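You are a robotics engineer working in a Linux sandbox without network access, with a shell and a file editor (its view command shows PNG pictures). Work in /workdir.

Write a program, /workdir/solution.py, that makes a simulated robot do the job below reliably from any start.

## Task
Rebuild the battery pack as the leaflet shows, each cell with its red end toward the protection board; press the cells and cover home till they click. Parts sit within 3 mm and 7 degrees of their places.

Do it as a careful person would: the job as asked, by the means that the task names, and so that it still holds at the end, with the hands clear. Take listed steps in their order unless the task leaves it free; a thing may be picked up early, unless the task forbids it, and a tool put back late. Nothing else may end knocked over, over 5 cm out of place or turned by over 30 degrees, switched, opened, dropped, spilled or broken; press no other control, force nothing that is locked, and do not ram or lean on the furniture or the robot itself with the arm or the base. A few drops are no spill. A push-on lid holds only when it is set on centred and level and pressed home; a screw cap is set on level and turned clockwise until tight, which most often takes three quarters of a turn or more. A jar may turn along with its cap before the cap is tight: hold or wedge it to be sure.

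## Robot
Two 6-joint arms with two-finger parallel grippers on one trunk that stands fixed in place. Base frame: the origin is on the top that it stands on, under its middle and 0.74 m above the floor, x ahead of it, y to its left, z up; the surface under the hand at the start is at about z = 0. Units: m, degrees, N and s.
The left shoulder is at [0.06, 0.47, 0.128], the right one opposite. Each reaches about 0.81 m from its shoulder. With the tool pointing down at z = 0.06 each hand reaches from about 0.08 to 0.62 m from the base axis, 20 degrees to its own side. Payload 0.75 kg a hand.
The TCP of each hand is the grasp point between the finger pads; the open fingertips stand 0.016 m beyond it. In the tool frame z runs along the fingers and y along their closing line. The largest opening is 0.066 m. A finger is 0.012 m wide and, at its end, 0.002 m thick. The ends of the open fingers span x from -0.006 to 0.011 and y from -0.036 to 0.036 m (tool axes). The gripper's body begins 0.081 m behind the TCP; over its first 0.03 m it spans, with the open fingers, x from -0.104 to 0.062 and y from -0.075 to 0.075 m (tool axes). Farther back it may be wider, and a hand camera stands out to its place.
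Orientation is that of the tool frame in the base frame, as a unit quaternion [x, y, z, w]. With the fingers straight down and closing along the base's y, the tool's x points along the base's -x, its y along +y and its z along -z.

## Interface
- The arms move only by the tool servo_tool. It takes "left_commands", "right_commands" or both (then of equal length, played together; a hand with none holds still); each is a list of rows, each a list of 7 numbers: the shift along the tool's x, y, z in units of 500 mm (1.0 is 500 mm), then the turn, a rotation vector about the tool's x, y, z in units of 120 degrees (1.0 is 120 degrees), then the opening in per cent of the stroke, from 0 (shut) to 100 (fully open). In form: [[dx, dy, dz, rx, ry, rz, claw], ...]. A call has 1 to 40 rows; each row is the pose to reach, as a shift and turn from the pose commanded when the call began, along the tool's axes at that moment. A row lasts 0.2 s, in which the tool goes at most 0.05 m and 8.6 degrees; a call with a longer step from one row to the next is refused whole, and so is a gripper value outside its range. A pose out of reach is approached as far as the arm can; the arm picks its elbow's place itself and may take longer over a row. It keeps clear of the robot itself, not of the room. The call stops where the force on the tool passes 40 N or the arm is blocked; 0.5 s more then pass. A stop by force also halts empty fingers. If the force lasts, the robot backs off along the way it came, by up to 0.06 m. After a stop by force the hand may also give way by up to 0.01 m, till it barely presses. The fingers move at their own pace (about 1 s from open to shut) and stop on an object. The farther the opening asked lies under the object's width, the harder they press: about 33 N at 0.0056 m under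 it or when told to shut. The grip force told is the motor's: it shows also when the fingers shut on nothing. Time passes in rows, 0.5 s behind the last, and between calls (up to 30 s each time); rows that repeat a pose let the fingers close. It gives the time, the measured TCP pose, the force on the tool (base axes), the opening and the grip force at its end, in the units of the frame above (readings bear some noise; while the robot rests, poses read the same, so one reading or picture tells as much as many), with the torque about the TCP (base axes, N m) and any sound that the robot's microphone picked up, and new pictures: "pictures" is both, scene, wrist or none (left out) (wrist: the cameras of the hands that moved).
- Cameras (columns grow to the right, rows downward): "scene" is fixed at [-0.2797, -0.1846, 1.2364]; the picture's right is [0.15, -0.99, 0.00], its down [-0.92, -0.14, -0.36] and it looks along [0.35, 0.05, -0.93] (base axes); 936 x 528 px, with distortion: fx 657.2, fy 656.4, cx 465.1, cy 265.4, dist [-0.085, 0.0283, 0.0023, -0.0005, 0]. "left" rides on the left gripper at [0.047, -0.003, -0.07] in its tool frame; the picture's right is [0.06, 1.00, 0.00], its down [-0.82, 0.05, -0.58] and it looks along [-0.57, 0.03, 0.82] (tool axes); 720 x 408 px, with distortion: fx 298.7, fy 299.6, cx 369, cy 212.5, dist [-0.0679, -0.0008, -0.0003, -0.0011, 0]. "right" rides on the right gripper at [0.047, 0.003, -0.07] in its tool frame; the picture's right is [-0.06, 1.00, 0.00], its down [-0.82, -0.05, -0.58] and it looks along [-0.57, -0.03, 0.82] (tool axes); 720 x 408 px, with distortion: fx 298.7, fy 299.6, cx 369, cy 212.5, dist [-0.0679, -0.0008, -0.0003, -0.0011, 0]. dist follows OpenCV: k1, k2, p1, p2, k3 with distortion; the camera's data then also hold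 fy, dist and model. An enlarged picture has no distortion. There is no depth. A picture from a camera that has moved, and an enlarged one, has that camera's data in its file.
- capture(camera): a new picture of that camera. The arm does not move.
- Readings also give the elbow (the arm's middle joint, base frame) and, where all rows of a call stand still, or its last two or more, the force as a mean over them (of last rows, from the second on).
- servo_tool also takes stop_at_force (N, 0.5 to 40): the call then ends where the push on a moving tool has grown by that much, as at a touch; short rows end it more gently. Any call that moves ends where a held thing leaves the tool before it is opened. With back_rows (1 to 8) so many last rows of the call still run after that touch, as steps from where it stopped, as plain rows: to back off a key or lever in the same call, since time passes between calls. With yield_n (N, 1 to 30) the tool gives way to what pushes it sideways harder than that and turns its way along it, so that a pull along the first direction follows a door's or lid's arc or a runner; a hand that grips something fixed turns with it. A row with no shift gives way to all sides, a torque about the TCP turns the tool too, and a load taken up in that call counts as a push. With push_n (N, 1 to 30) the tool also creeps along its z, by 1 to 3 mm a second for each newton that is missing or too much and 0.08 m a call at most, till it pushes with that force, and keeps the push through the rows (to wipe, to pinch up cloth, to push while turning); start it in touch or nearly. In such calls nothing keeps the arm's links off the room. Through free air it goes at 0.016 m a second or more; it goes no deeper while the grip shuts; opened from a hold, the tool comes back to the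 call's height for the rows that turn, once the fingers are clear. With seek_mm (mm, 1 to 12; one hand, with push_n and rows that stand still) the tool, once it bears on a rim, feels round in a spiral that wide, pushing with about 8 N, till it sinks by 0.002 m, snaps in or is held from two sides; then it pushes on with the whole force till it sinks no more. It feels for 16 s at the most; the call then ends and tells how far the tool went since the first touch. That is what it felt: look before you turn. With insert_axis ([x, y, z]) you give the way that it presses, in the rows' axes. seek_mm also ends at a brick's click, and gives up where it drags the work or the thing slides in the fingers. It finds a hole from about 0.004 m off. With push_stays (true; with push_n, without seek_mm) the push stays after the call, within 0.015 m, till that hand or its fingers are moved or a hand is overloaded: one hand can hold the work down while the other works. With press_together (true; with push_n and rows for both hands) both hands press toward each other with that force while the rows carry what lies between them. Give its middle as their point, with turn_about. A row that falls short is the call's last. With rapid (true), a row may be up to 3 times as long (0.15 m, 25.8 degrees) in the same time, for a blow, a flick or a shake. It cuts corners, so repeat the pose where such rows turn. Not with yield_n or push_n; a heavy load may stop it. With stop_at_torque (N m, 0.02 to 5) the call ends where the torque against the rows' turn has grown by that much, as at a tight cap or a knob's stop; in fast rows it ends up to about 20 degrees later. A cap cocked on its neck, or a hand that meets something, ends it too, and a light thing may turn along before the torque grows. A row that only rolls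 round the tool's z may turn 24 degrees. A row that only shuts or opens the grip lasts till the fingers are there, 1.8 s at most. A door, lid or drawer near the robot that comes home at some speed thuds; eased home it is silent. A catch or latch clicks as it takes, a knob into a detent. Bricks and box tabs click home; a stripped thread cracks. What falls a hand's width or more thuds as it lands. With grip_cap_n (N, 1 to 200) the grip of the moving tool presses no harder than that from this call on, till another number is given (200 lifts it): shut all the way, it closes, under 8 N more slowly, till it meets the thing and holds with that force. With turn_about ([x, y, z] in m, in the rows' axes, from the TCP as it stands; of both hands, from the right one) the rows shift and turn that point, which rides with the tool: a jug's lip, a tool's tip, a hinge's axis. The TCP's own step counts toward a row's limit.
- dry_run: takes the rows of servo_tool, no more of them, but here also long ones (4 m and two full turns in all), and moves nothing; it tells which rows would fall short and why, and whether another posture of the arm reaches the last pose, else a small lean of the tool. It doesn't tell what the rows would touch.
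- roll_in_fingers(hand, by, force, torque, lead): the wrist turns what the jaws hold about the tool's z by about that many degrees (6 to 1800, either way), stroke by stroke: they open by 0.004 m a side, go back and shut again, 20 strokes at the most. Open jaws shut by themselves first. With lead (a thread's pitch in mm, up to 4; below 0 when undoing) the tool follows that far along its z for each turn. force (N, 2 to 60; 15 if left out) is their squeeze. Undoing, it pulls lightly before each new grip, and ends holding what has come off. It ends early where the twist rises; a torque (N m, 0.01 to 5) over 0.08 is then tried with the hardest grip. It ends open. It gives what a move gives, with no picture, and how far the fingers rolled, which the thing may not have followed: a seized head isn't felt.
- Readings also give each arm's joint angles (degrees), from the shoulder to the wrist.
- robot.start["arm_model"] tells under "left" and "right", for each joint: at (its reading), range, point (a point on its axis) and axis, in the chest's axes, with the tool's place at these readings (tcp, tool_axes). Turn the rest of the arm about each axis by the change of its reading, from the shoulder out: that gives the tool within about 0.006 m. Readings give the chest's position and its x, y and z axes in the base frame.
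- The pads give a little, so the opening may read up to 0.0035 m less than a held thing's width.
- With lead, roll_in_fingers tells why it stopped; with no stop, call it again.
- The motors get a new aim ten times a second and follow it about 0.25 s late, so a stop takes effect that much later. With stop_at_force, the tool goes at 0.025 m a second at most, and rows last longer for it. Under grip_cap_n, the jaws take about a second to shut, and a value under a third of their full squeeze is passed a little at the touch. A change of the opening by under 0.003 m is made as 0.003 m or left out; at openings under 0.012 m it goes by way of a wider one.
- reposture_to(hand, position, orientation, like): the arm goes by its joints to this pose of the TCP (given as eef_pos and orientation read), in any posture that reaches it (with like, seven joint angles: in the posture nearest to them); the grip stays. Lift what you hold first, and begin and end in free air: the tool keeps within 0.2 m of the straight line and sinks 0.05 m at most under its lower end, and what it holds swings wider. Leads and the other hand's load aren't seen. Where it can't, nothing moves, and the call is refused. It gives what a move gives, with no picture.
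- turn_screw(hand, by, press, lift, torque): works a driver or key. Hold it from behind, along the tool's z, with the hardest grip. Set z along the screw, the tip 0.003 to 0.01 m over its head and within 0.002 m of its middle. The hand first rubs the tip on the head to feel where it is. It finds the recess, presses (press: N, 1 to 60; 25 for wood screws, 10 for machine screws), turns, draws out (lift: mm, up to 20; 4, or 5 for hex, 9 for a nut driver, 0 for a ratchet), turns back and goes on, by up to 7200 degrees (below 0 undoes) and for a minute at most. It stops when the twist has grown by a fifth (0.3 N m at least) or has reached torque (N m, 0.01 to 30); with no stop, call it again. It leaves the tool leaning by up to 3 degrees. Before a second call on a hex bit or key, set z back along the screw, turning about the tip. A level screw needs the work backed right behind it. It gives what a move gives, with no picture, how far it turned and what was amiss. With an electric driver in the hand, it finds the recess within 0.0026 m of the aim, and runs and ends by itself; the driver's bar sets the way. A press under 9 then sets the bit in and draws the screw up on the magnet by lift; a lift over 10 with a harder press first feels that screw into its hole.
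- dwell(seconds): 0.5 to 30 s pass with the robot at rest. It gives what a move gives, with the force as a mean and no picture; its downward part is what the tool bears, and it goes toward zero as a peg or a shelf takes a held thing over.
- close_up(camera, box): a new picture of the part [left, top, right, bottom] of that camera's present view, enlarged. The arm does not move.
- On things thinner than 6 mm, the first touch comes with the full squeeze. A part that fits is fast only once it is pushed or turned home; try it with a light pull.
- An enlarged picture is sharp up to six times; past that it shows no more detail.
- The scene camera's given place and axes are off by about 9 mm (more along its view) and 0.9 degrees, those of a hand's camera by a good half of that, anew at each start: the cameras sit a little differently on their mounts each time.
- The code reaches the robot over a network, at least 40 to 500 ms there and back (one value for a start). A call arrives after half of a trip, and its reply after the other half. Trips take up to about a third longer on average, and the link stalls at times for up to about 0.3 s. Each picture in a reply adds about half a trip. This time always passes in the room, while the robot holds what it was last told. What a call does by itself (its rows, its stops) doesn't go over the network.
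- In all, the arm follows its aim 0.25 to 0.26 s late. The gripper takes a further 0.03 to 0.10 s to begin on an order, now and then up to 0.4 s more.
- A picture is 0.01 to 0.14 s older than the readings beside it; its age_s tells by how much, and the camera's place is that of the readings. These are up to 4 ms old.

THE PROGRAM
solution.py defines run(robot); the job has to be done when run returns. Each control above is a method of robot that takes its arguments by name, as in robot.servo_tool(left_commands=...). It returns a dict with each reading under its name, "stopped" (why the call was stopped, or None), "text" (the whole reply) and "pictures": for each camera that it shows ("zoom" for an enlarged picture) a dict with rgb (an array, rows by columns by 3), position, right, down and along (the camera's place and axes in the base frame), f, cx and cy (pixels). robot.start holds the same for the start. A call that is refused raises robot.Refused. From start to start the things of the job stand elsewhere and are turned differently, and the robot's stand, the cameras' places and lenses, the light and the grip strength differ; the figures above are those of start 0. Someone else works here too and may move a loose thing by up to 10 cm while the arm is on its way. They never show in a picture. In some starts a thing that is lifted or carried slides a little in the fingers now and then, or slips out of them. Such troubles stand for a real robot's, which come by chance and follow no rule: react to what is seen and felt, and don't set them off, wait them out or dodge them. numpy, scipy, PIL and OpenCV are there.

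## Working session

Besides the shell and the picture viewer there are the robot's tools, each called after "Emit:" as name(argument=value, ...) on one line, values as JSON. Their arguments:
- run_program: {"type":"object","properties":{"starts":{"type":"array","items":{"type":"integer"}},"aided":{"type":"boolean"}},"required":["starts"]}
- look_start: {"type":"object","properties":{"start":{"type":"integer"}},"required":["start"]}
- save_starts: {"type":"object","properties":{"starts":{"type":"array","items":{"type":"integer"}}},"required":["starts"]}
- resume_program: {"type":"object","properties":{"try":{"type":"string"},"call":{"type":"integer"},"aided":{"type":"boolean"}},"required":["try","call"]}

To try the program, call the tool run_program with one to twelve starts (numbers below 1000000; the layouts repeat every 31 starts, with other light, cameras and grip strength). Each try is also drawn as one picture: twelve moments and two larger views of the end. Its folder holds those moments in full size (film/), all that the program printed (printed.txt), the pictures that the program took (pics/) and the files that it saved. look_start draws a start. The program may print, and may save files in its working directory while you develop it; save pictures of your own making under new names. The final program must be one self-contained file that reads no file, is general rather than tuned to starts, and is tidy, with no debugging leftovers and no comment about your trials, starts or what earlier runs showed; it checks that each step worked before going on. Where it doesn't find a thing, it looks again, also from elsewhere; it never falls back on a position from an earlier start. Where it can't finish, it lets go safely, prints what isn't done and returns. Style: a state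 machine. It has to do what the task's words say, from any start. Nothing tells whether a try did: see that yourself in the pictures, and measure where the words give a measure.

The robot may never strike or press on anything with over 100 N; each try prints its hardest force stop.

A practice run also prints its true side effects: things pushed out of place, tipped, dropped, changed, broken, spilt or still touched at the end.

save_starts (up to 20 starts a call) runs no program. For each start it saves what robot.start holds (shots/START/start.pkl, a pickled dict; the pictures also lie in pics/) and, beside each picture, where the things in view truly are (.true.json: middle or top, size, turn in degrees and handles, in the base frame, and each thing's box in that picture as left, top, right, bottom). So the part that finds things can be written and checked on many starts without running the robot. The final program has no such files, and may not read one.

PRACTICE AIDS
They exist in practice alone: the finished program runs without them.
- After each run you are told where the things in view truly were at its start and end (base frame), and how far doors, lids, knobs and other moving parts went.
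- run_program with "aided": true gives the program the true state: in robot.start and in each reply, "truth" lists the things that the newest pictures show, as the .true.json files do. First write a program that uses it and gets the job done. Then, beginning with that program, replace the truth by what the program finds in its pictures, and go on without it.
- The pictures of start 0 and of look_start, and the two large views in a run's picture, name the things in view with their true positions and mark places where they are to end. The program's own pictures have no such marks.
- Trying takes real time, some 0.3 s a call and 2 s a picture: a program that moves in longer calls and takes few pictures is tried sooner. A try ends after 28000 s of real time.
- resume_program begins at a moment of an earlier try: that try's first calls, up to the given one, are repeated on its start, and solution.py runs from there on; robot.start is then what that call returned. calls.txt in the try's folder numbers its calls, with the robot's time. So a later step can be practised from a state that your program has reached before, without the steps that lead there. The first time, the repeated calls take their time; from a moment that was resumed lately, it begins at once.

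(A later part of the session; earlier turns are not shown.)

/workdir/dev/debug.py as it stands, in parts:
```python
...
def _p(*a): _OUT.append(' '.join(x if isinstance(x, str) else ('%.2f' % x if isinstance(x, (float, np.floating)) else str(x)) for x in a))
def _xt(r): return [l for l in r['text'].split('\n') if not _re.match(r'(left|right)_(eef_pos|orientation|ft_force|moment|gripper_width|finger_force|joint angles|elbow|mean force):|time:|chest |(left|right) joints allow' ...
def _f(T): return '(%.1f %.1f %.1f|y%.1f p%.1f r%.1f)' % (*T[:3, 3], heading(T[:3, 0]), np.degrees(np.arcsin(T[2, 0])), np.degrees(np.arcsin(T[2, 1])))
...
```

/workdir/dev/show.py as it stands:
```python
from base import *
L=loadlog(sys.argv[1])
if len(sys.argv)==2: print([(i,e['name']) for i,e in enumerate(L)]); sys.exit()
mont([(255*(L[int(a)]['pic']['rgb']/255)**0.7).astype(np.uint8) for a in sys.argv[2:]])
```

Emit:
run_program(starts=[4,29,1,3,6,7,10,17,22,25,27,30])

```text
start 4: the program ran to its end; ended at 728 s after 411 calls; force stops 0; side effects: none; picture: runs/016_start4/film.png
truly, at the start (base frame, m): green protection board middle [0.197, -0.203, 0.013], turned 85.0 degrees; green cell middle [0.251, 0.15, 0.015], turned -90.0 degrees; green cell middle [0.184, -0.012, 0.012], turned 158.0 degrees; green cell middle [0.25, -0.014, 0.015], turned -86.0 degrees; green cell middle [0.251, -0.15, 0.015], turned 90.0 degrees; green cell middle [0.333, 0.18, 0.015], turned 90.0 degrees; green cell middle [0.391, 0.231, 0.009], turned 0.0 degrees; battery cover middle [0.421, -0.02, 0.014], turned -90.0 degrees; battery shell middle [0.333, 0.0, 0.019], turned -90.0 degrees; beige kit board middle [0.333, 0.0, 0.006], turned -90.0 degrees; battery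 leaflet middle [0.575, -0.014, 0.133], turned -92.0 degrees; grey tray middle [0.438, 0.375, 0.02], turned -90.0 degrees; yellow cloth middle [0.446, 0.396, 0.023], its own corners [[0.467, 0.285, 0.005], [0.477, 0.399, 0.005], [0.367, 0.472, 0.005], [0.501, 0.364, 0.005]], 21% lying open
truly, at the end (base frame, m): green protection board middle [0.333, -0.103, 0.028], turned 90.0 degrees; green cell middle [0.349, 0.082, 0.026], turned -90.0 degrees; green cell middle [0.348, -0.056, 0.026], turned -90.0 degrees; green cell middle [0.318, -0.056, 0.026], turned -89.0 degrees; green cell middle [0.348, 0.013, 0.026], turned -91.0 degrees; green cell middle [0.319, 0.082, 0.026], turned -90.0 degrees; battery cover middle [0.333, 0.0, 0.029], turned -90.0 degrees; yellow cloth middle [0.447, 0.407, 0.023], its own corners [[0.464, 0.295, 0.005], [0.478, 0.409, 0.005], [0.37, 0.486, 0.005], [0.502, 0.373, 0.005]], 21% lying open; grey tray middle [0.438, 0.386, 0.02], turned -92.0 degrees
The pack is assembled.
be su ca ca se ch ch ch pr ch pr ch pr ch pr ch pr ch ch ch ch ch ch ch pr ch in pr ch fi  43 pics 411 calls

start 29: the program ran to its end; ended at 78 s after 42 calls; force stops 0; side effects: none; picture: runs/016_start29/film.png
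truly, at the start (base frame, m): green protection board middle [0.049, -0.082, 0.013], turned -81.0 degrees; green cell middle [0.101, 0.25, 0.015], turned -90.0 degrees; green cell middle [0.101, 0.15, 0.015], turned 90.0 degrees; green cell middle [-0.004, 0.095, 0.009], turned 117.0 degrees; green cell middle [0.101, -0.05, 0.015], turned 90.0 degrees; green cell middle [0.183, 0.28, 0.015], turned 90.0 degrees; green cell middle [0.292, 0.289, 0.014], turned -91.0 degrees; battery cover middle [0.271, 0.08, 0.014], turned -90.0 degrees; yellow cloth middle [0.296, 0.496, 0.023], its own corners [[0.317, 0.385, 0.005], [0.327, 0.499, 0.005], [0.217, 0.572, 0.005], [0.351, 0.464, 0.005]], 21% lying open; grey tray middle [0.288, 0.475, 0.02], turned -90.0 degrees; battery leaflet middle [0.432, 0.063, 0.133], turned -88.0 degrees; battery shell middle [0.183, 0.1, 0.019], turned -90.0 degrees
truly, at the end (base frame, m): green protection board middle [0.049, -0.082, 0.013], turned -81.0 degrees; green cell middle [0.101, 0.25, 0.015], turned -90.0 degrees; green cell middle [0.101, 0.15, 0.015], turned 90.0 degrees; green cell middle [-0.004, 0.095, 0.009], turned 117.0 degrees; green cell middle [0.101, -0.05, 0.015], turned 90.0 degrees; green cell middle [0.183, 0.28, 0.015], turned 90.0 degrees; green cell middle [0.292, 0.289, 0.014], turned -91.0 degrees; battery cover middle [0.271, 0.08, 0.014], turned -90.0 degrees; yellow cloth middle [0.296, 0.496, 0.023], its own corners [[0.317, 0.385, 0.005], [0.327, 0.499, 0.005], [0.217, 0.572, 0.005], [0.351, 0.464, 0.005]], 21% lying open; grey tray middle [0.288, 0.475, 0.02], turned -90.0 degrees
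Stopped because no hand can take the protection board. Not done: protection board, cell 1 of the far row, cell 2 of the far row, cell 3 of the far row, cell 1 of the near row, cell 2 of the near row, cell 3 of the near row, cover.
be su ca ca se ch fi  13 pics 42 calls

start 1: the program ran to its end; ended at 620 s after 387 calls; force stops 0; side effects: none; picture: runs/016_start1/film.png
truly, at the start (base frame, m): green protection board middle [0.249, -0.189, 0.013], turned 32.0 degrees; green cell middle [0.251, 0.165, 0.014], turned 93.0 degrees; green cell middle [0.204, 0.133, 0.009], turned -90.0 degrees; green cell middle [0.237, -0.007, 0.014], turned 56.0 degrees; green cell middle [0.251, -0.1, 0.015], turned 90.0 degrees; green cell middle [0.333, 0.23, 0.015], turned 90.0 degrees; green cell middle [0.425, 0.165, 0.014], turned 170.0 degrees; battery cover middle [0.421, 0.03, 0.014], turned -90.0 degrees; battery shell middle [0.333, 0.05, 0.019], turned -90.0 degrees; beige kit board middle [0.333, 0.05, 0.006], turned -90.0 degrees; battery leaflet middle [0.578, 0.05, 0.133], turned -90.0 degrees; grey tray middle [0.438, 0.425, 0.02], turned -90.0 degrees; yellow cloth middle [0.446, 0.446, 0.023], its own corners [[0.467, 0.335, 0.005], [0.477, 0.449, 0.005], [0.367, 0.522, 0.005], [0.501, 0.414, 0.005]], 21% lying open
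truly, at the end (base frame, m): green protection board middle [0.335, -0.05, 0.028], turned 91.0 degrees; green cell middle [0.348, 0.136, 0.026], turned -90.0 degrees; green cell middle [0.319, -0.003, 0.026], turned -90.0 degrees; green cell middle [0.318, 0.135, 0.026], turned -89.0 degrees; green cell middle [0.349, -0.002, 0.026], turned -89.0 degrees; green cell middle [0.348, 0.067, 0.026], turned -90.0 degrees; green cell middle [0.318, 0.066, 0.026], turned -89.0 degrees; battery cover middle [0.334, 0.054, 0.029], turned -89.0 degrees; yellow cloth middle [0.446, 0.446, 0.023], its own corners [[0.467, 0.335, 0.005], [0.477, 0.449, 0.005], [0.367, 0.522, 0.005], [0.501, 0.414, 0.005]], 21% lying open; grey tray middle [0.438, 0.425, 0.02], turned -90.0 degrees
The pack is assembled.
be su ca ca se ch ch ch pr ch re su se ch pr ch pr ch pr ch pr ch pr ch in pr ch fi  46 pics 387 calls

start 3: the program ran to its end; ended at 578 s after 368 calls; force stops 1, the hardest at 40 N; side effects: none; picture: runs/016_start3/film.png
truly, at the start (base frame, m): green protection board middle [0.199, -0.337, 0.01], turned 104.0 degrees; green cell middle [0.241, 0.038, 0.014], turned 25.0 degrees; green cell middle [0.225, -0.036, 0.014], turned -54.0 degrees; green cell middle [0.129, -0.151, 0.009], turned -121.0 degrees; green cell middle [0.261, -0.274, 0.017], turned -148.0 degrees; green cell middle [0.311, 0.129, 0.009], turned 180.0 degrees; green cell middle [0.437, 0.069, 0.014], turned -64.0 degrees; battery cover middle [0.421, -0.12, 0.014], turned -90.0 degrees; yellow cloth middle [0.446, 0.297, 0.023], its own corners [[0.467, 0.185, 0.005], [0.477, 0.299, 0.005], [0.367, 0.372, 0.005], [0.501, 0.264, 0.005]], 21% lying open; grey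 tray middle [0.438, 0.275, 0.02], turned -90.0 degrees; battery shell middle [0.333, -0.1, 0.019], turned -90.0 degrees; beige kit board middle [0.333, -0.1, 0.006], turned -90.0 degrees; battery leaflet middle [0.578, -0.1, 0.133], turned -90.0 degrees
truly, at the end (base frame, m): green protection board middle [0.334, -0.204, 0.028], turned 90.0 degrees; green cell middle [0.318, -0.018, 0.026], turned -90.0 degrees; green cell middle [0.348, -0.018, 0.026], turned -91.0 degrees; battery cover middle [0.333, -0.1, 0.029], turned -90.0 degrees; yellow cloth middle [0.446, 0.297, 0.023], its own corners [[0.467, 0.185, 0.005], [0.477, 0.299, 0.005], [0.367, 0.372, 0.005], [0.501, 0.264, 0.005]], 21% lying open; grey tray middle [0.438, 0.275, 0.02], turned -90.0 degrees
The pack is assembled.
be su ca ca se ch ch ch lo ch pr ch pr ch pr ch pr ch pr ch pr ch in pr ch fi  42 pics 368 calls

start 6: the program ran to its end; ended at 471 s after 300 calls; force stops 17, the hardest at 46 N; side effects: none; picture: runs/016_start6/film.png
truly, at the start (base frame, m): green protection board middle [0.176, -0.279, 0.014], turned 34.0 degrees; green cell middle [0.075, 0.089, 0.014], turned -91.0 degrees; green cell middle [0.101, 0.0, 0.015], turned 90.0 degrees; green cell middle [0.084, -0.109, 0.014], turned -155.0 degrees; green cell middle [0.101, -0.2, 0.015], turned 90.0 degrees; green cell middle [0.199, 0.13, 0.014], turned -176.0 degrees; green cell middle [0.314, 0.15, 0.009], turned -82.0 degrees; battery cover middle [0.271, -0.07, 0.014], turned -90.0 degrees; yellow cloth middle [0.296, 0.346, 0.023], its own corners [[0.317, 0.235, 0.005], [0.327, 0.349, 0.005], [0.217, 0.422, 0.005], [0.351, 0.314, 0.005]], 21% lying open; grey tray middle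 [0.288, 0.325, 0.02], turned -90.0 degrees; battery leaflet middle [0.427, -0.075, 0.133], turned -89.0 degrees; battery shell middle [0.183, -0.05, 0.019], turned -90.0 degrees; beige kit board middle [0.183, -0.05, 0.006], turned -90.0 degrees
truly, at the end (base frame, m): green protection board middle [0.185, -0.152, 0.028], turned 90.0 degrees; green cell middle [0.076, 0.09, 0.014], turned -91.0 degrees; green cell middle [0.102, 0.001, 0.015], turned 90.0 degrees; green cell middle [0.237, -0.107, 0.014], turned -90.0 degrees; green cell middle [0.199, -0.105, 0.026], turned -90.0 degrees; green cell middle [0.199, -0.036, 0.026], turned -90.0 degrees; green cell middle [0.199, 0.033, 0.026], turned -90.0 degrees; battery cover middle [0.276, -0.069, 0.014], turned -88.0 degrees; yellow cloth middle [0.296, 0.346, 0.023], its own corners [[0.317, 0.235, 0.005], [0.327, 0.349, 0.005], [0.217, 0.422, 0.005], [0.351, 0.314, 0.005]], 21% lying open; grey tray middle [0.288, 0.325, 0.02], turned -90.0 degrees
Stopped because the cell 1 of the far row took too many tries. Not done: cell 1 of the far row, cell 1 of the near row, cell 2 of the near row, cell 3 of the near row, cover.
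be su ca ca se ch ch ch pr ch pr ch ch pr ch fi  31 pics 300 calls

start 7: the program ran to its end; ended at 683 s after 394 calls; force stops 0; side effects: none; picture: runs/016_start7/film.png
truly, at the start (base frame, m): green protection board middle [0.285, -0.326, 0.01], turned 91.0 degrees; green cell middle [0.201, 0.1, 0.015], turned -90.0 degrees; green cell middle [0.153, 0.017, 0.009], turned -89.0 degrees; green cell middle [0.18, -0.109, 0.014], turned 85.0 degrees; green cell middle [0.226, -0.202, 0.014], turned 156.0 degrees; green cell middle [0.265, 0.144, 0.014], turned 113.0 degrees; green cell middle [0.415, 0.155, 0.009], turned 103.0 degrees; battery cover middle [0.383, -0.049, 0.014], turned -93.0 degrees; battery shell middle [0.283, -0.05, 0.019], turned -90.0 degrees; battery leaflet middle [0.528, -0.05, 0.133], turned -90.0 degrees; beige kit board middle [0.283, -0.05, 0.006], turned -90.0 degrees; grey tray middle [0.388, 0.325, 0.02], turned -90.0 degrees; yellow cloth middle [0.396, 0.346, 0.023], its own corners [[0.417, 0.235, 0.005], [0.427, 0.349, 0.005], [0.317, 0.422, 0.005], [0.451, 0.314, 0.005]], 21% lying open
truly, at the end (base frame, m): green protection board middle [0.284, -0.153, 0.028], turned 90.0 degrees; green cell middle [0.298, -0.037, 0.026], turned -90.0 degrees; green cell middle [0.269, -0.037, 0.026], turned -90.0 degrees; green cell middle [0.269, 0.032, 0.026], turned -90.0 degrees; battery cover middle [0.283, -0.05, 0.029], turned -90.0 degrees; yellow cloth middle [0.395, 0.352, 0.023], its own corners [[0.416, 0.241, 0.005], [0.426, 0.355, 0.005], [0.316, 0.427, 0.006], [0.451, 0.32, 0.005]], 21% lying open; grey tray middle [0.387, 0.331, 0.02], turned -90.0 degrees
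The pack is assembled.
be su ca ca se ch ch ch pr ch pr ch pr ch pr ch ch pr ch ch ch ch ch ch pr ch in pr ch fi  40 pics 394 calls

start 10: the program ran to its end; ended at 556 s after 333 calls; force stops 0; side effects: none; picture: runs/016_start10/film.png
truly, at the start (base frame, m): green protection board middle [0.188, -0.314, 0.015], turned -108.0 degrees; green cell middle [0.201, 0.05, 0.015], turned -90.0 degrees; green cell middle [0.158, -0.084, 0.013], turned 8.0 degrees; green cell middle [0.174, -0.162, 0.014], turned 35.0 degrees; green cell middle [0.185, -0.255, 0.014], turned -4.0 degrees; green cell middle [0.311, 0.089, 0.014], turned 82.0 degrees; green cell middle [0.416, 0.08, 0.009], turned 87.0 degrees; battery cover middle [0.371, -0.12, 0.014], turned -90.0 degrees; yellow cloth middle [0.396, 0.297, 0.023], its own corners [[0.417, 0.185, 0.005], [0.427, 0.299, 0.005], [0.317, 0.372, 0.005], [0.451, 0.264, 0.005]], 21% lying open; grey tray middle [0.388, 0.275, 0.02], turned -90.0 degrees; battery shell middle [0.283, -0.1, 0.019], turned -90.0 degrees; beige kit board middle [0.283, -0.1, 0.006], turned -90.0 degrees; battery leaflet middle [0.528, -0.1, 0.133], turned -90.0 degrees
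truly, at the end (base frame, m): green protection board middle [0.284, -0.204, 0.028], turned -90.0 degrees; green cell middle [0.298, -0.017, 0.026], turned -90.0 degrees; green cell middle [0.268, -0.017, 0.026], turned -90.0 degrees; battery cover middle [0.283, -0.099, 0.029], turned -90.0 degrees; yellow cloth middle [0.396, 0.297, 0.023], its own corners [[0.417, 0.185, 0.005], [0.427, 0.299, 0.005], [0.317, 0.372, 0.005], [0.451, 0.264, 0.005]], 21% lying open; grey tray middle [0.388, 0.275, 0.02], turned -90.0 degrees
The pack is assembled.
be su ca ca se ch ch ch pr ch pr ch pr ch pr ch pr ch pr ch in pr ch fi  35 pics 333 calls

start 17: the program ran to its end; ended at 547 s after 346 calls; force stops 0; side effects: none; picture: runs/016_start17/film.png
truly, at the start (base frame, m): green protection board middle [0.293, -0.085, 0.021], turned -90.0 degrees; green cell middle [0.186, 0.195, 0.014], turned 0.0 degrees; green cell middle [0.165, 0.137, 0.014], turned -112.0 degrees; green cell middle [0.201, 0.05, 0.015], turned -90.0 degrees; green cell middle [0.201, -0.05, 0.015], turned 90.0 degrees; green cell middle [0.283, 0.28, 0.015], turned 90.0 degrees; green cell middle [0.36, 0.301, 0.017], turned 32.0 degrees; battery cover middle [0.371, 0.08, 0.014], turned -90.0 degrees; battery shell middle [0.283, 0.1, 0.019], turned -90.0 degrees; beige kit board middle [0.283, 0.1, 0.006], turned -90.0 degrees; yellow cloth middle [0.396, 0.496, 0.023], its own corners [[0.417, 0.385, 0.005], [0.427, 0.499, 0.005], [0.317, 0.572, 0.005], [0.451, 0.464, 0.005]], 21% lying open; grey tray middle [0.388, 0.475, 0.02], turned -90.0 degrees; battery leaflet middle [0.519, 0.093, 0.133], turned -90.0 degrees
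truly, at the end (base frame, m): green protection board middle [0.284, -0.004, 0.028], turned -90.0 degrees; green cell middle [0.299, 0.044, 0.026], turned -90.0 degrees; green cell middle [0.269, 0.182, 0.026], turned -90.0 degrees; battery cover middle [0.284, 0.1, 0.029], turned -90.0 degrees; yellow cloth middle [0.396, 0.496, 0.023], its own corners [[0.417, 0.385, 0.005], [0.427, 0.499, 0.005], [0.317, 0.572, 0.005], [0.451, 0.464, 0.005]], 21% lying open; grey tray middle [0.388, 0.475, 0.02], turned -90.0 degrees; battery shell middle [0.284, 0.1, 0.019], turned -90.0 degrees
The pack is assembled.
be su ca ca se ch ch ch pr ch pr ch pr ch pr ch pr ch pr ch in pr ch fi  45 pics 346 calls

start 22: the program ran to its end; ended at 514 s after 309 calls; force stops 0; side effects: none; picture: runs/016_start22/film.png
truly, at the start (base frame, m): green protection board middle [0.151, -0.269, 0.015], turned 57.0 degrees; green cell middle [0.132, 0.091, 0.014], turned -167.0 degrees; green cell middle [0.12, 0.014, 0.014], turned -18.0 degrees; green cell middle [0.117, -0.091, 0.014], turned -121.0 degrees; green cell middle [0.151, -0.2, 0.015], turned 90.0 degrees; green cell middle [0.233, 0.13, 0.015], turned 90.0 degrees; green cell middle [0.308, 0.13, 0.015], turned -90.0 degrees; battery cover middle [0.336, -0.182, 0.013], turned 89.0 degrees; yellow cloth middle [0.346, 0.346, 0.023], its own corners [[0.367, 0.235, 0.005], [0.377, 0.349, 0.005], [0.267, 0.422, 0.005], [0.401, 0.314, 0.005]], 21% lying open; grey tray middle [0.338, 0.325, 0.02], turned -90.0 degrees; battery leaflet middle [0.478, -0.05, 0.133], turned -90.0 degrees; lid leaflet middle [0.539, 0.47, 0.723], turned -90.0 degrees
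truly, at the end (base frame, m): green protection board middle [0.234, -0.153, 0.028], turned 90.0 degrees; green cell middle [0.248, -0.037, 0.026], turned -90.0 degrees; battery cover middle [0.233, -0.05, 0.029], turned -90.0 degrees; yellow cloth middle [0.346, 0.346, 0.023], its own corners [[0.367, 0.235, 0.005], [0.377, 0.349, 0.005], [0.267, 0.422, 0.005], [0.401, 0.314, 0.005]], 21% lying open; grey tray middle [0.338, 0.325, 0.02], turned -90.0 degrees
The pack is assembled.
be su ca ca se ch ch ch pr ch pr ch pr ch pr ch pr ch pr ch in pr ch fi  33 pics 309 calls

start 25: the program ran to its end; ended at 492 s after 349 calls; force stops 0; side effects: none; picture: runs/016_start25/film.png
truly, at the start (base frame, m): green protection board middle [0.161, -0.269, 0.015], turned 109.0 degrees; green cell middle [0.065, 0.091, 0.009], turned 121.0 degrees; green cell middle [0.154, 0.0, 0.014], turned 141.0 degrees; green cell middle [0.151, -0.1, 0.015], turned -90.0 degrees; green cell middle [0.018, -0.139, 0.009], turned -124.0 degrees; green cell middle [0.233, 0.13, 0.015], turned 90.0 degrees; green cell middle [0.308, 0.13, 0.015], turned -90.0 degrees; battery cover middle [0.321, -0.07, 0.014], turned -90.0 degrees; battery shell middle [0.233, -0.05, 0.019], turned -90.0 degrees; beige kit board middle [0.233, -0.05, 0.006], turned -90.0 degrees; battery leaflet middle [0.48, -0.084, 0.133], turned -89.0 degrees; grey tray middle [0.338, 0.325, 0.02], turned -90.0 degrees; yellow cloth middle [0.346, 0.347, 0.023], its own corners [[0.367, 0.235, 0.005], [0.377, 0.349, 0.005], [0.267, 0.422, 0.005], [0.401, 0.314, 0.005]], 21% lying open
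truly, at the end (base frame, m): green protection board middle [0.233, -0.153, 0.028], turned 90.0 degrees; green cell middle [0.248, -0.106, 0.026], turned -90.0 degrees; green cell middle [0.218, -0.037, 0.026], turned -90.0 degrees; green cell middle [0.248, 0.032, 0.026], turned -90.0 degrees; green cell middle [0.248, -0.037, 0.026], turned -90.0 degrees; battery cover middle [0.233, -0.05, 0.029], turned -90.0 degrees; yellow cloth middle [0.346, 0.347, 0.023], its own corners [[0.367, 0.235, 0.005], [0.377, 0.349, 0.005], [0.267, 0.422, 0.005], [0.401, 0.314, 0.005]], 21% lying open; grey tray middle [0.338, 0.325, 0.02], turned -90.0 degrees
The pack is assembled.
be su ca ca se ch ch ch pr ch pr ch pr ch pr ch pr ch pr ch in pr ch fi  34 pics 349 calls

start 27: the program ran to its end; ended at 588 s after 354 calls; force stops 0; side effects: none; picture: runs/016_start27/film.png
truly, at the start (base frame, m): green protection board middle [0.165, -0.312, 0.01], turned 80.0 degrees; green cell middle [0.101, 0.062, 0.013], turned 5.0 degrees; green cell middle [0.073, -0.039, 0.009], turned 115.0 degrees; green cell middle [0.043, -0.089, 0.009], turned 59.0 degrees; green cell middle [0.151, -0.224, 0.016], turned -75.0 degrees; green cell middle [0.233, 0.13, 0.015], turned 90.0 degrees; green cell middle [0.308, 0.13, 0.015], turned -90.0 degrees; battery cover middle [0.321, -0.07, 0.014], turned -90.0 degrees; yellow cloth middle [0.346, 0.346, 0.023], its own corners [[0.367, 0.235, 0.005], [0.377, 0.349, 0.005], [0.267, 0.422, 0.005], [0.401, 0.314, 0.005]], 21% lying open; grey tray middle [0.338, 0.325, 0.02], turned -90.0 degrees; battery leaflet middle [0.478, -0.05, 0.133], turned -90.0 degrees
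truly, at the end (base frame, m): green protection board middle [0.234, -0.153, 0.028], turned 90.0 degrees; green cell middle [0.248, -0.037, 0.026], turned -90.0 degrees; battery cover middle [0.233, -0.05, 0.029], turned -90.0 degrees; yellow cloth middle [0.346, 0.346, 0.023], its own corners [[0.367, 0.235, 0.005], [0.377, 0.349, 0.005], [0.267, 0.422, 0.005], [0.401, 0.314, 0.005]], 21% lying open; grey tray middle [0.338, 0.325, 0.02], turned -90.0 degrees
The pack is assembled.
be su ca ca se ch ch ch pr ch re su se ch pr ch pr ch pr ch pr ch pr ch in pr ch fi  37 pics 354 calls

start 30: the program ran to its end; ended at 591 s after 392 calls; force stops 0; side effects: none; picture: runs/016_start30/film.png
truly, at the start (base frame, m): green protection board middle [0.105, -0.282, 0.013], turned -176.0 degrees; green cell middle [0.048, 0.086, 0.009], turned 85.0 degrees; green cell middle [0.101, 0.0, 0.015], turned 90.0 degrees; green cell middle [0.071, -0.093, 0.014], turned 101.0 degrees; green cell middle [0.088, -0.201, 0.015], turned 61.0 degrees; green cell middle [0.183, 0.13, 0.015], turned 90.0 degrees; green cell middle [0.258, 0.13, 0.015], turned -90.0 degrees; battery cover middle [0.271, -0.07, 0.014], turned -90.0 degrees; battery leaflet middle [0.431, -0.037, 0.133], turned -90.0 degrees; battery shell middle [0.183, -0.05, 0.019], turned -90.0 degrees; beige kit board middle [0.183, -0.05, 0.006], turned -90.0 degrees; grey tray middle [0.288, 0.325, 0.02], turned -90.0 degrees; yellow cloth middle [0.296, 0.347, 0.023], its own corners [[0.317, 0.235, 0.005], [0.327, 0.349, 0.005], [0.217, 0.422, 0.005], [0.351, 0.314, 0.005]], 21% lying open
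truly, at the end (base frame, m): green protection board middle [0.183, -0.153, 0.028], turned 90.0 degrees; green cell middle [0.198, 0.032, 0.026], turned -90.0 degrees; green cell middle [0.198, -0.037, 0.026], turned -90.0 degrees; battery cover middle [0.183, -0.05, 0.029], turned -90.0 degrees; yellow cloth middle [0.296, 0.347, 0.023], its own corners [[0.317, 0.235, 0.005], [0.327, 0.349, 0.005], [0.217, 0.422, 0.005], [0.351, 0.314, 0.005]], 21% lying open; grey tray middle [0.288, 0.325, 0.02], turned -90.0 degrees
The pack is assembled.
be su ca ca se ch ch ch pr ch pr ch pr ch pr ch pr ch lo ch pr ch in pr ch fi  44 pics 392 calls
```

```bash
cd /workdir; cat > dev/lg.sh <<'EOF'
#!/bin/bash
# lg.sh RUN START : filtered log
grep -v "glide True\|settle True\|bear \|pic \|width" /workdir/runs/$(printf %03d $1)_start$2/log.txt
EOF
chmod +x dev/lg.sh; dev/lg.sh 16 6 | cut -c1-230 | sed -n '/> choose/,$p' | head -150
```

```text
> choose call 41
   plan protection board right 0.02 (227.8 -5.4 -0.0|y30.1 p-0.0 r0.0) (227.8 -5.4 9.0|t0) try 1
> approach call 41
   refine_part (227.8 -8.1 2.8|y34.5 p-6.5 r5.7) 0.76/346(e0.67/123)
   plan right 1.10 (229.1 -8.2 11.7|t6)
> grasp call 46
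      settle False [-0.6  0.   1.3] 0.38
      grip True 0 7.70 (228.4 -8.3 13.7|t6)
> carry call 57
   refine_held (4.2 0.2 25.5|y179.4 p7.7 r-0.5) 0.94/159(e0.95/91)
   fit_shell [-0.6  0.5  0.1 -0.3  0.2  0.2] 0.79/578(e0.82/306)
> lay call 60
      grip True 16.00 15.80 (104.4 1.3 24.4|t7)
> check call 66
   fit_shell [ 0.3 -0.1 -0.3 -0.1  0.2 -0.1] 0.95/766(e0.89/340)
   find_seated True protection board (103.7 0.5 17.7|y-90.1 p-0.3 r0.2) 0.97/517(e0.97/170)
> choose call 69
   plan cell 2 of the far row left 0.94 (-180.1 16.0 14.0|y-87.0 p-0.1 r-0.0) (-180.1 16.1 7.0|t0) try 1
> approach call 69
   refine_part (-178.9 12.4 10.7|y-86.8 p1.0 r-0.0) 0.93/227(e0.87/71)
   plan left 1.90 (-178.9 12.3 5.7|t1)
> grasp call 74
      grip True 0 17.00 (-179.7 13.3 6.0|t1)
> carry call 82
   refine_held (1.8 0.4 9.9|y-178.8 p-1.7 r-0.0) 0.79/179(e0.87/77)
   fit_shell [ 0.6  0.1  0.1 -0.3 -0.1  0.1] 0.90/572(e0.70/154)
> lay call 85
      settle False [1.8 0.3 1.2] 0.47
      grip True 25.00 24.80 (-12.0 13.2 22.5|t6)
> press call 95
   ! call 101 left None ['heard: snap'] [0.9 0.6 8.2]
> choose call 104
   plan cell 1 of the far row right 1.05 (150.6 -81.4 14.1|y-180.0 p-0.0 r0.0) (149.7 -82.1 8.2|t10) try 1
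> approach call 104
   refine_part (149.5 -82.6 14.3|y-179.9 p-0.2 r-0.1) 0.90/259(e1.00/75)
   plan right 1.14 (148.7 -83.2 8.4|t10)
> grasp call 109
      grip True 0 17.00 (148.3 -83.9 7.8|t10)
> carry call 117
   refine_held (3.1 0.0 9.9|y0.1 p7.5 r0.0) 0.89/183(e0.84/74)
   fit_shell [-1.1 -0.4 -0.4 -0.3  0.1  0.2] 0.79/430(e0.63/154)
> lay call 121
      grip True 25.00 24.80 (51.4 14.0 22.4|t7)
> press call 130
   ! call 136 right None [] [-1.9 -2.9 22.6]
   ! call 137 right None [] [-1.5 -2.6 26.4]
> check call 139
   fit_shell [-0.3  0.4 -0.7  0.3 -0.1 -0.1] 0.91/965(e0.83/253)
   find_seated False cell 1 of the far row (56.7 15.3 29.5|y0.3 p-0.1 r-0.1) 0.63/298(e0.56/85)
   refine_part (55.2 15.2 36.5|y1.2 p-7.4 r0.0) 0.85/206(e0.52/61) 0.90/209(e0.72/61)
> choose call 143
   plan cell 3 of the far row left 2.66 (-199.7 130.7 9.0|y9.8 p-0.0 r0.0) (-191.1 132.8 3.1|t10) try 1
> approach call 143
   refine_part (-200.7 130.0 9.8|y7.9 p-0.2 r0.0) 0.91/242(e1.00/73)
   plan left 3.23 (-192.2 132.5 3.9|t14)
> grasp call 148
   ! call 153 left None [] [-14.5  18.3  24.2]
   ! call 154 left stopped in row 2 (left hand): the force on the tool passed its limit at 45 N (the readings are from after the stop); the commanded pose is now the measured one ['stops so far: 1, the hardest at 45 N', 'stopped i
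      settle False [-1.5 -1.5  5.3] 0.85
   ! call 155 left None ['stops so far: 1, the hardest at 45 N'] [ 1.5 -1.7  0.8]
      grip True 0 17.00 (-192.4 131.2 9.4|t14)
   ! call 156 left None ['stops so far: 1, the hardest at 45 N'] [ 0.5 -1.1 -3.3]
> carry call 156
   ! call 158 left None ['stops so far: 1, the hardest at 45 N'] [-1.9  7.7 -0.3]
   refine_held (-3.9 -0.1 14.7|y0.2 p6.7 r0.1) 0.89/161(e0.83/66)
   fit_shell [-0.3  0.2  0.1  0.   0.   0.1] 0.93/427(e0.96/68)
> lay call 159
   ! call 160 left None ['stops so far: 1, the hardest at 45 N'] [ 0.2 -0.5  1.4]
   ! call 161 left None ['stops so far: 1, the hardest at 45 N'] [-0.9  2.5  0.4]
   ! call 162 left None ['stops so far: 1, the hardest at 45 N'] [-2.   7.3 -1.1]
   ! call 163 left None ['stops so far: 1, the hardest at 45 N'] [-1.   4.1  0.2]
      settle False [ 0.  -0.8 -0.5] 0.27
   ! call 164 left None ['stops so far: 1, the hardest at 45 N'] [-0.3 -1.1  2.3]
   ! call 165 left None ['stops so far: 1, the hardest at 45 N'] [1.2 1.  1.3]
   ! call 166 left None ['stops so far: 1, the hardest at 45 N'] [-0.7 -1.   6.9]
   ! call 167 left None ['stops so far: 1, the hardest at 45 N'] [-1.1  0.4  1.6]
      grip True 25.00 24.80 (-76.0 14.1 25.4|t7)
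   ! call 168 left None ['stops so far: 1, the hardest at 45 N'] [-0.6  0.2 -3.5]
> press call 168
   ! call 170 left None ['stops so far: 1, the hardest at 45 N'] [-1.9  6.8  0.3]
   ! call 171 left None ['stops so far: 1, the hardest at 45 N'] [-0.1 -0.4  3. ]
   ! call 172 left None ['stops so far: 1, the hardest at 45 N'] [0.  0.2 6.5]
   ! call 173 left None ['heard: snap', 'stops so far: 1, the hardest at 45 N'] [ 1.1  0.4 13.3]
   ! call 174 left None ['stops so far: 1, the hardest at 45 N'] [ 0.1  3.9 20.9]
   ! call 175 left None ['stops so far: 1, the hardest at 45 N'] [-1.5  3.   1.3]
   ! call 176 left None ['stops so far: 1, the hardest at 45 N'] [ 1.1 -1.  -4. ]
> choose call 176
   plan cell 1 of the far row right 3.82 (60.2 -99.0 14.1|y-65.4 p-0.1 r-0.0) (59.3 -100.1 10.3|t20) try 2
> approach call 176
   ! call 177 left None ['stops so far: 1, the hardest at 45 N'] [ 3.3 -4.4  0.5]
   ! call 178 left None ['stops so far: 1, the hardest at 45 N'] [ 2.7 -0.8  2.7]
   ! call 180 right None ['stops so far: 1, the hardest at 45 N'] [1.3 1.3 3.2]
   ! call 181 right None ['stops so far: 1, the hardest at 45 N'] [1.3 0.  1.4]
   refine_part (58.3 -98.5 14.5|y-65.4 p0.0 r0.0) 0.85/252(e0.99/74)
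   plan right 3.19 (57.2 -99.8 9.8|t20)
> grasp call 182
   ! call 183 right None ['stops so far: 1, the hardest at 45 N'] [-0.2 -1.1  2.1]
   ! call 184 right None ['stops so far: 1, the hardest at 45 N'] [ 0.5  3.7 -3.1]
   ! call 185 right None ['stops so far: 1, the hardest at 45 N'] [-0.6 -0.5  2. ]
   ! call 186 right None ['stops so far: 1, the hardest at 45 N'] [ 0.5 -0.2  2. ]
   ! call 187 right None ['stops so far: 1, the hardest at 45 N'] [2.  1.1 4.9]
   ! call 188 right None ['stops so far: 1, the hardest at 45 N'] [0.2 1.2 4.4]
      settle False [-1.3  0.1  1. ] 0.36
   ! call 189 right None ['stops so far: 1, the hardest at 45 N'] [ 0.8 -0.8  5.4]
      grip True 0 17.00 (57.2 -100.1 9.8|t20)
   ! call 190 right None ['stops so far: 1, the hardest at 45 N'] [-0.3  1.2 -2.9]
> carry call 190
   ! call 192 right None ['stops so far: 1, the hardest at 45 N'] [-2.7 -5.7 -1.2]
   refine_held (3.2 0.0 10.9|y-0.1 p7.7 r-0.0) 0.84/186(e0.64/74)
   fit_shell [-0.9 -0.1 -0.3 -0.3  0.   0. ] 0.80/451(e0.66/163)
> lay call 193
   ! call 194 right None ['stops so far: 1, the hardest at 45 N'] [ 1.1 -0.6 12. ]
   ! call 195 right None ['stops so far: 1, the hardest at 45 N'] [-0.1 -4.3 17.6]
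   ! call 196 right None ['stops so far: 1, the hardest at 45 N'] [-0.3 -6.9 19.2]
   ! call 197 right None ['stops so far: 1, the hardest at 45 N'] [ 0.1 -5.4 26.9]
   ! call 198 right None ['stops so far: 1, the hardest at 45 N'] [ 0.3 -5.8 26.1]
      settle False [-1.6  1.6  2.5] 1.00
   ! call 199 right None ['stops so far: 1, the hardest at 45 N'] [ 0.1 -7.8 37.9]
   ! call 200 right stopped in row 2 (right hand): the force on the tool passed its limit at 43 N (the readings are from after the stop); the commanded pose is now the measured one ['stops so far: 2, the hardest at 45 N', 'stopped
   ! call 201 right None ['stops so far: 2, the hardest at 45 N'] [-1.8 -5.  16. ]
   ! call 202 right None ['stops so far: 2, the hardest at 45 N'] [-1.7 -7.2 22.1]
   ! call 203 right None ['stops so far: 2, the hardest at 45 N'] [-3.  -7.1 33.1]
      settle False [-2.5  0.6  7.4] 0.46
   ! call 204 right stopped in row 10 (right hand): the force on the tool passed its limit at 41 N (the readings are from after the stop); the commanded pose is now the measured one ['stops so far: 3, the hardest at 45 N', 'stoppe
      glide False (49.8 15.5 38.3|t6) [-6.2  0.5 17.3] [1.9 2.9 4. ]
   ! call 205 right None ['stops so far: 3, the hardest at 45 N'] [-0.9  0.  -5.3]
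> carry call 205
   ! call 207 right None ['stops so far: 3, the hardest at 45 N'] [ 2.9  6.2 -3.2]
   refine_held (4.9 0.2 0.9|y-0.7 p15.3 r-0.1) 0.91/201(e0.81/84)
   fit_shell [-0.2  0.   0.  -0.2  0.2  0. ] 0.66/375(e0.20/132)
> lay call 208
   ! call 209 right None ['stops so far: 3, the hardest at 45 N'] [-2.2 -4.3  3.2]
   ! call 210 right None ['stops so far: 3, the hardest at 45 N'] [-3.3 -3.2 12.2]
   ! call 211 right None ['stops so far: 3, the hardest at 45 N'] [-1.4  0.8 19.8]
   ! call 212 right None ['stops so far: 3, the hardest at 45 N'] [-3.6 -3.7 25.6]
   ! call 213 right None ['stops so far: 3, the hardest at 45 N'] [-3.3 -3.2 33.2]
      settle False [-2.7 -0.1  6.3] 0.54
   ! call 214 right stopped in row 3 (right hand): the force on the tool passed its limit at 42 N (the readings are from after the stop); the commanded pose is now the measured one ['stops so far: 4, the hardest at 45 N', 'stopped
      glide False (50.1 15.3 38.4|t5) [-2.7  0.  16.1] [1.  1.8 3.1]
   ! call 215 right None ['stops so far: 4, the hardest at 45 N'] [ -4.6 -11.8  21.9]
   ! call 216 right stopped in row 2 (right hand): the force on the tool passed its limit at 40 N (the readings are from after the stop); the commanded pose is now the measured one ['stops so far: 5, the hardest at 45 N', 'stopped
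   ! call 217 right None ['stops so far: 5, the hardest at 45 N'] [-3.7 -7.7 22.2]
   ! call 218 right stopped in row 2 (right hand): the force on the tool passed its limit at 40 N (the readings are from after the stop); the commanded pose is now the measured one ['stops so far: 6, the hardest at 45 N', 'stopped
      settle False [-2.9  0.2 16.3] 2.01
   ! call 219 right None ['stops so far: 6, the hardest at 45 N'] [ -5.7 -16.2  35.4]
   ! call 220 right None ['stops so far: 6, the hardest at 45 N'] [-0.8 -2.1  1.6]
> carry call 220
   ! call 222 right None ['stops so far: 6, the hardest at 45 N'] [ 2.  13.4  2.9]
   refine_held (5.3 0.2 0.5|y-0.8 p19.2 r-0.0) 0.83/173(e0.65/69)
   fit_shell [-1.6  0.2 -0.2 -0.2  0.2  0.1] 0.77/436(e0.64/158)
```

View /workdir/runs/016_start6/film.png

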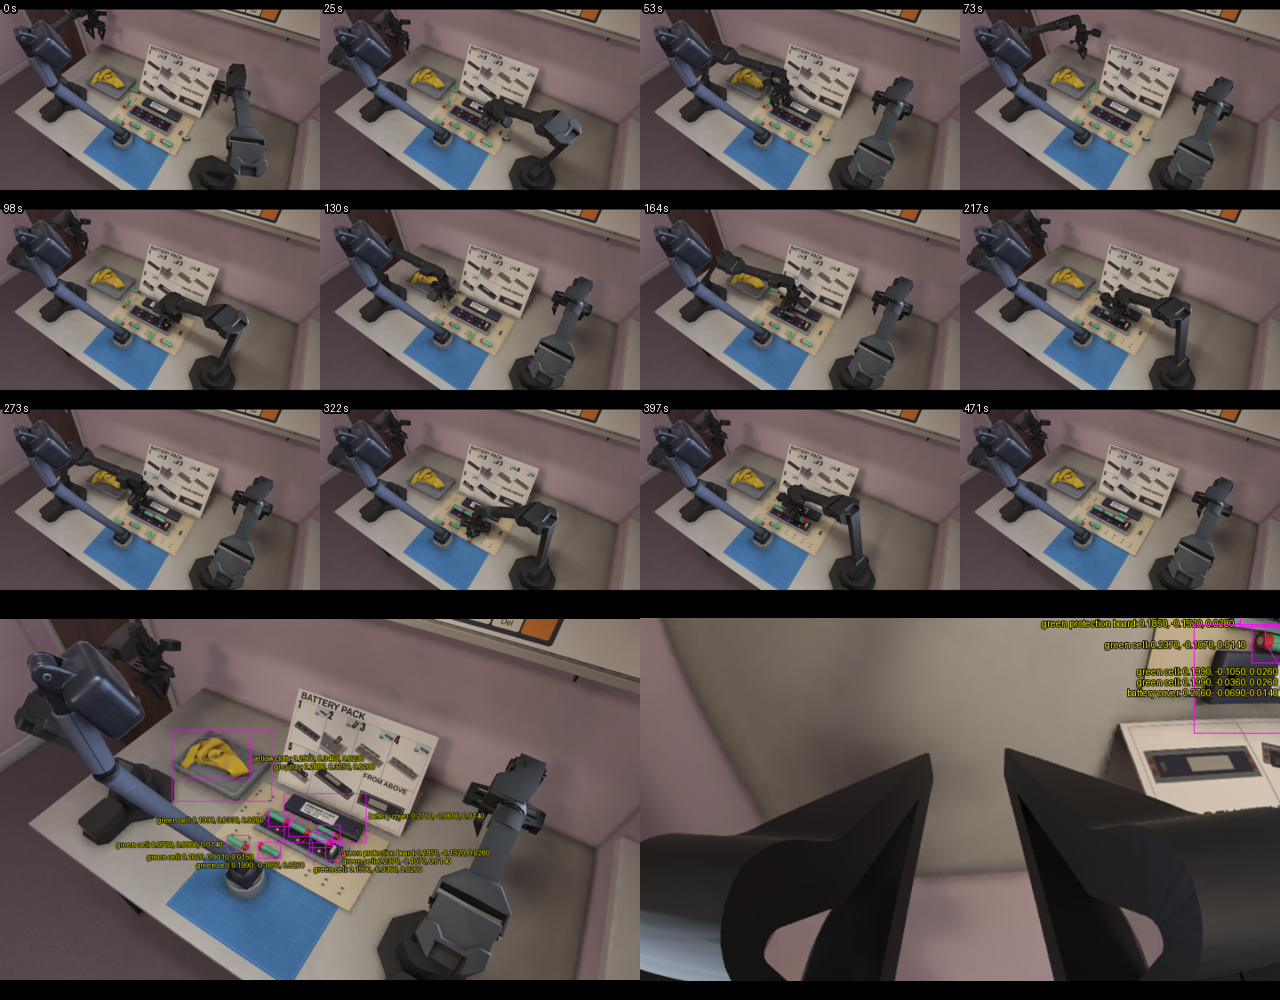

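```bash
cd /workdir; sed -i "s/|time:|chest /|time:|stops so far|chest /" dev/debug.py; sed -n '/> carry call 117/,/> carry call 156/p' runs/016_start6/log.txt | cut -c1-200; cd dev; python show.py 16:6; 
```

```text
> carry call 117
   pic 19 right f313
   refine_held (3.1 0.0 9.9|y0.1 p7.5 r0.0) 0.89/183(e0.84/74)
   fit_shell [-1.1 -0.4 -0.4 -0.3  0.1  0.2] 0.79/430(e0.63/154)
> lay call 121
      glide True (50.5 15.3 42.0|t3) [-1.5  0.5  1.4] [0.1 0.9 1.4]
      settle True [ 0.1 -0.1 -0.8] 0.16
      glide True (52.3 15.6 32.4|t3) [0.3 0.9 1.4] [0.  1.2 1.4]
      settle True [-0.1  0.3  0.2] 0.69
      glide True (55.4 14.8 26.3|t7) [-0.6  0.2  6.2] [ -2.  -12.6  10.5]
      grip True 25.00 24.80 (51.4 14.0 22.4|t7)
      glide True (50.7 12.2 49.2|t7) [-0.7 -1.8 -3.2] [-0.1 -0.2 -2.8]
> press call 130
      settle True [ 0.4 -0.1  0.9] 0.50
      glide True (55.0 15.1 41.5|t0) [0.2 0.4 4.5] [-0.3 -3.   9.1]
      bear [-0.   0.6  0.4 -0.4  0.   0. ] 9 (55.0 15.1 41.5|t0) [-0.3 -3.   9.1]
      bear [-0.   1.   0.7 -0.6  0.1  0. ] 15 (55.0 15.2 41.3|t0) [-1.2 -2.4 16.7]
   ! call 136 right None [] [-1.9 -2.9 22.6]
      bear [-0.   1.3  0.9 -0.9  0.1  0. ] 21 (54.9 15.3 41.1|t0) [-1.9 -2.9 22.6]
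   ! call 137 right None [] [-1.5 -2.6 26.4]
      glide True (55.3 13.6 55.5|t0) [ 0.6 -1.8 -5.8] [ 0.7  0.  -3.8]
> check call 139
   pic 20 right f457
   fit_shell [-0.3  0.4 -0.7  0.3 -0.1 -0.1] 0.91/965(e0.83/253)
   find_seated False cell 1 of the far row (56.7 15.3 29.5|y0.3 p-0.1 r-0.1) 0.63/298(e0.56/85)
   refine_part (55.2 15.2 36.5|y1.2 p-7.4 r0.0) 0.85/206(e0.52/61) 0.90/209(e0.72/61)
> choose call 143
   plan cell 3 of the far row left 2.66 (-199.7 130.7 9.0|y9.8 p-0.0 r0.0) (-191.1 132.8 3.1|t10) try 1
> approach call 143
   pic 21 left f440
   refine_part (-200.7 130.0 9.8|y7.9 p-0.2 r0.0) 0.91/242(e1.00/73)
   plan left 3.23 (-192.2 132.5 3.9|t14)
> grasp call 148
      glide True (-194.2 128.9 26.4|t15) [0.1 0.8 3.1] [ 3.6 -4.6 -1.4]
      settle True [-0.2 -0.2  1.3] 0.49
      glide True (-194.0 130.8 9.4|t14) [-1.8 -1.7  5.4] [-9.8 10.9 13.9]
   ! call 153 left None [] [-14.5  18.3  24.2]
   ! call 154 left stopped in row 2 (left hand): the force on the tool passed its limit at 45 N (the readings are from after the stop); the commanded pose is now the measured one ['stops so far: 1, th
      settle False [-1.5 -1.5  5.3] 0.85
   ! call 155 left None ['stops so far: 1, the hardest at 45 N'] [ 1.5 -1.7  0.8]
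      grip True 0 17.00 (-192.4 131.2 9.4|t14)
   ! call 156 left None ['stops so far: 1, the hardest at 45 N'] [ 0.5 -1.1 -3.3]
      glide True (-195.0 129.5 52.3|t13) [-2.6 -1.7 -2. ] [ 0.5 -1.1 -3.3]
   width 17.00 held (-5.3 -0.0 14.5|y-0.2 p7.6 r0.0)
> carry call 156
[(0, 'begin'), (1, 'survey'), (2, 'survey'), (3, 'calibrate'), (4, 'calibrate'), (5, 'calibrate'), (6, 'calibrate'), (7, 'calibrate'), (8, 'calibrate'), (9, 'calibrate'), (10, 'calibrate'), (11, 'calibrate'), (12, 'calibrate'), (13, 'approach'), (14, 'carry'), (15, 'check'), (16, 'approach'), (17, 'carry'), (18, 'approach'), (19, 'carry'), (20, 'check'), (21, 'approach'), (22, 'carry'), (23, 'approach'), (24, 'carry'), (25, 'carry'), (26, 'carry'), (27, 'carry'), (28, 'carry'), (29, 'carry'), (30, 'carry')]
```

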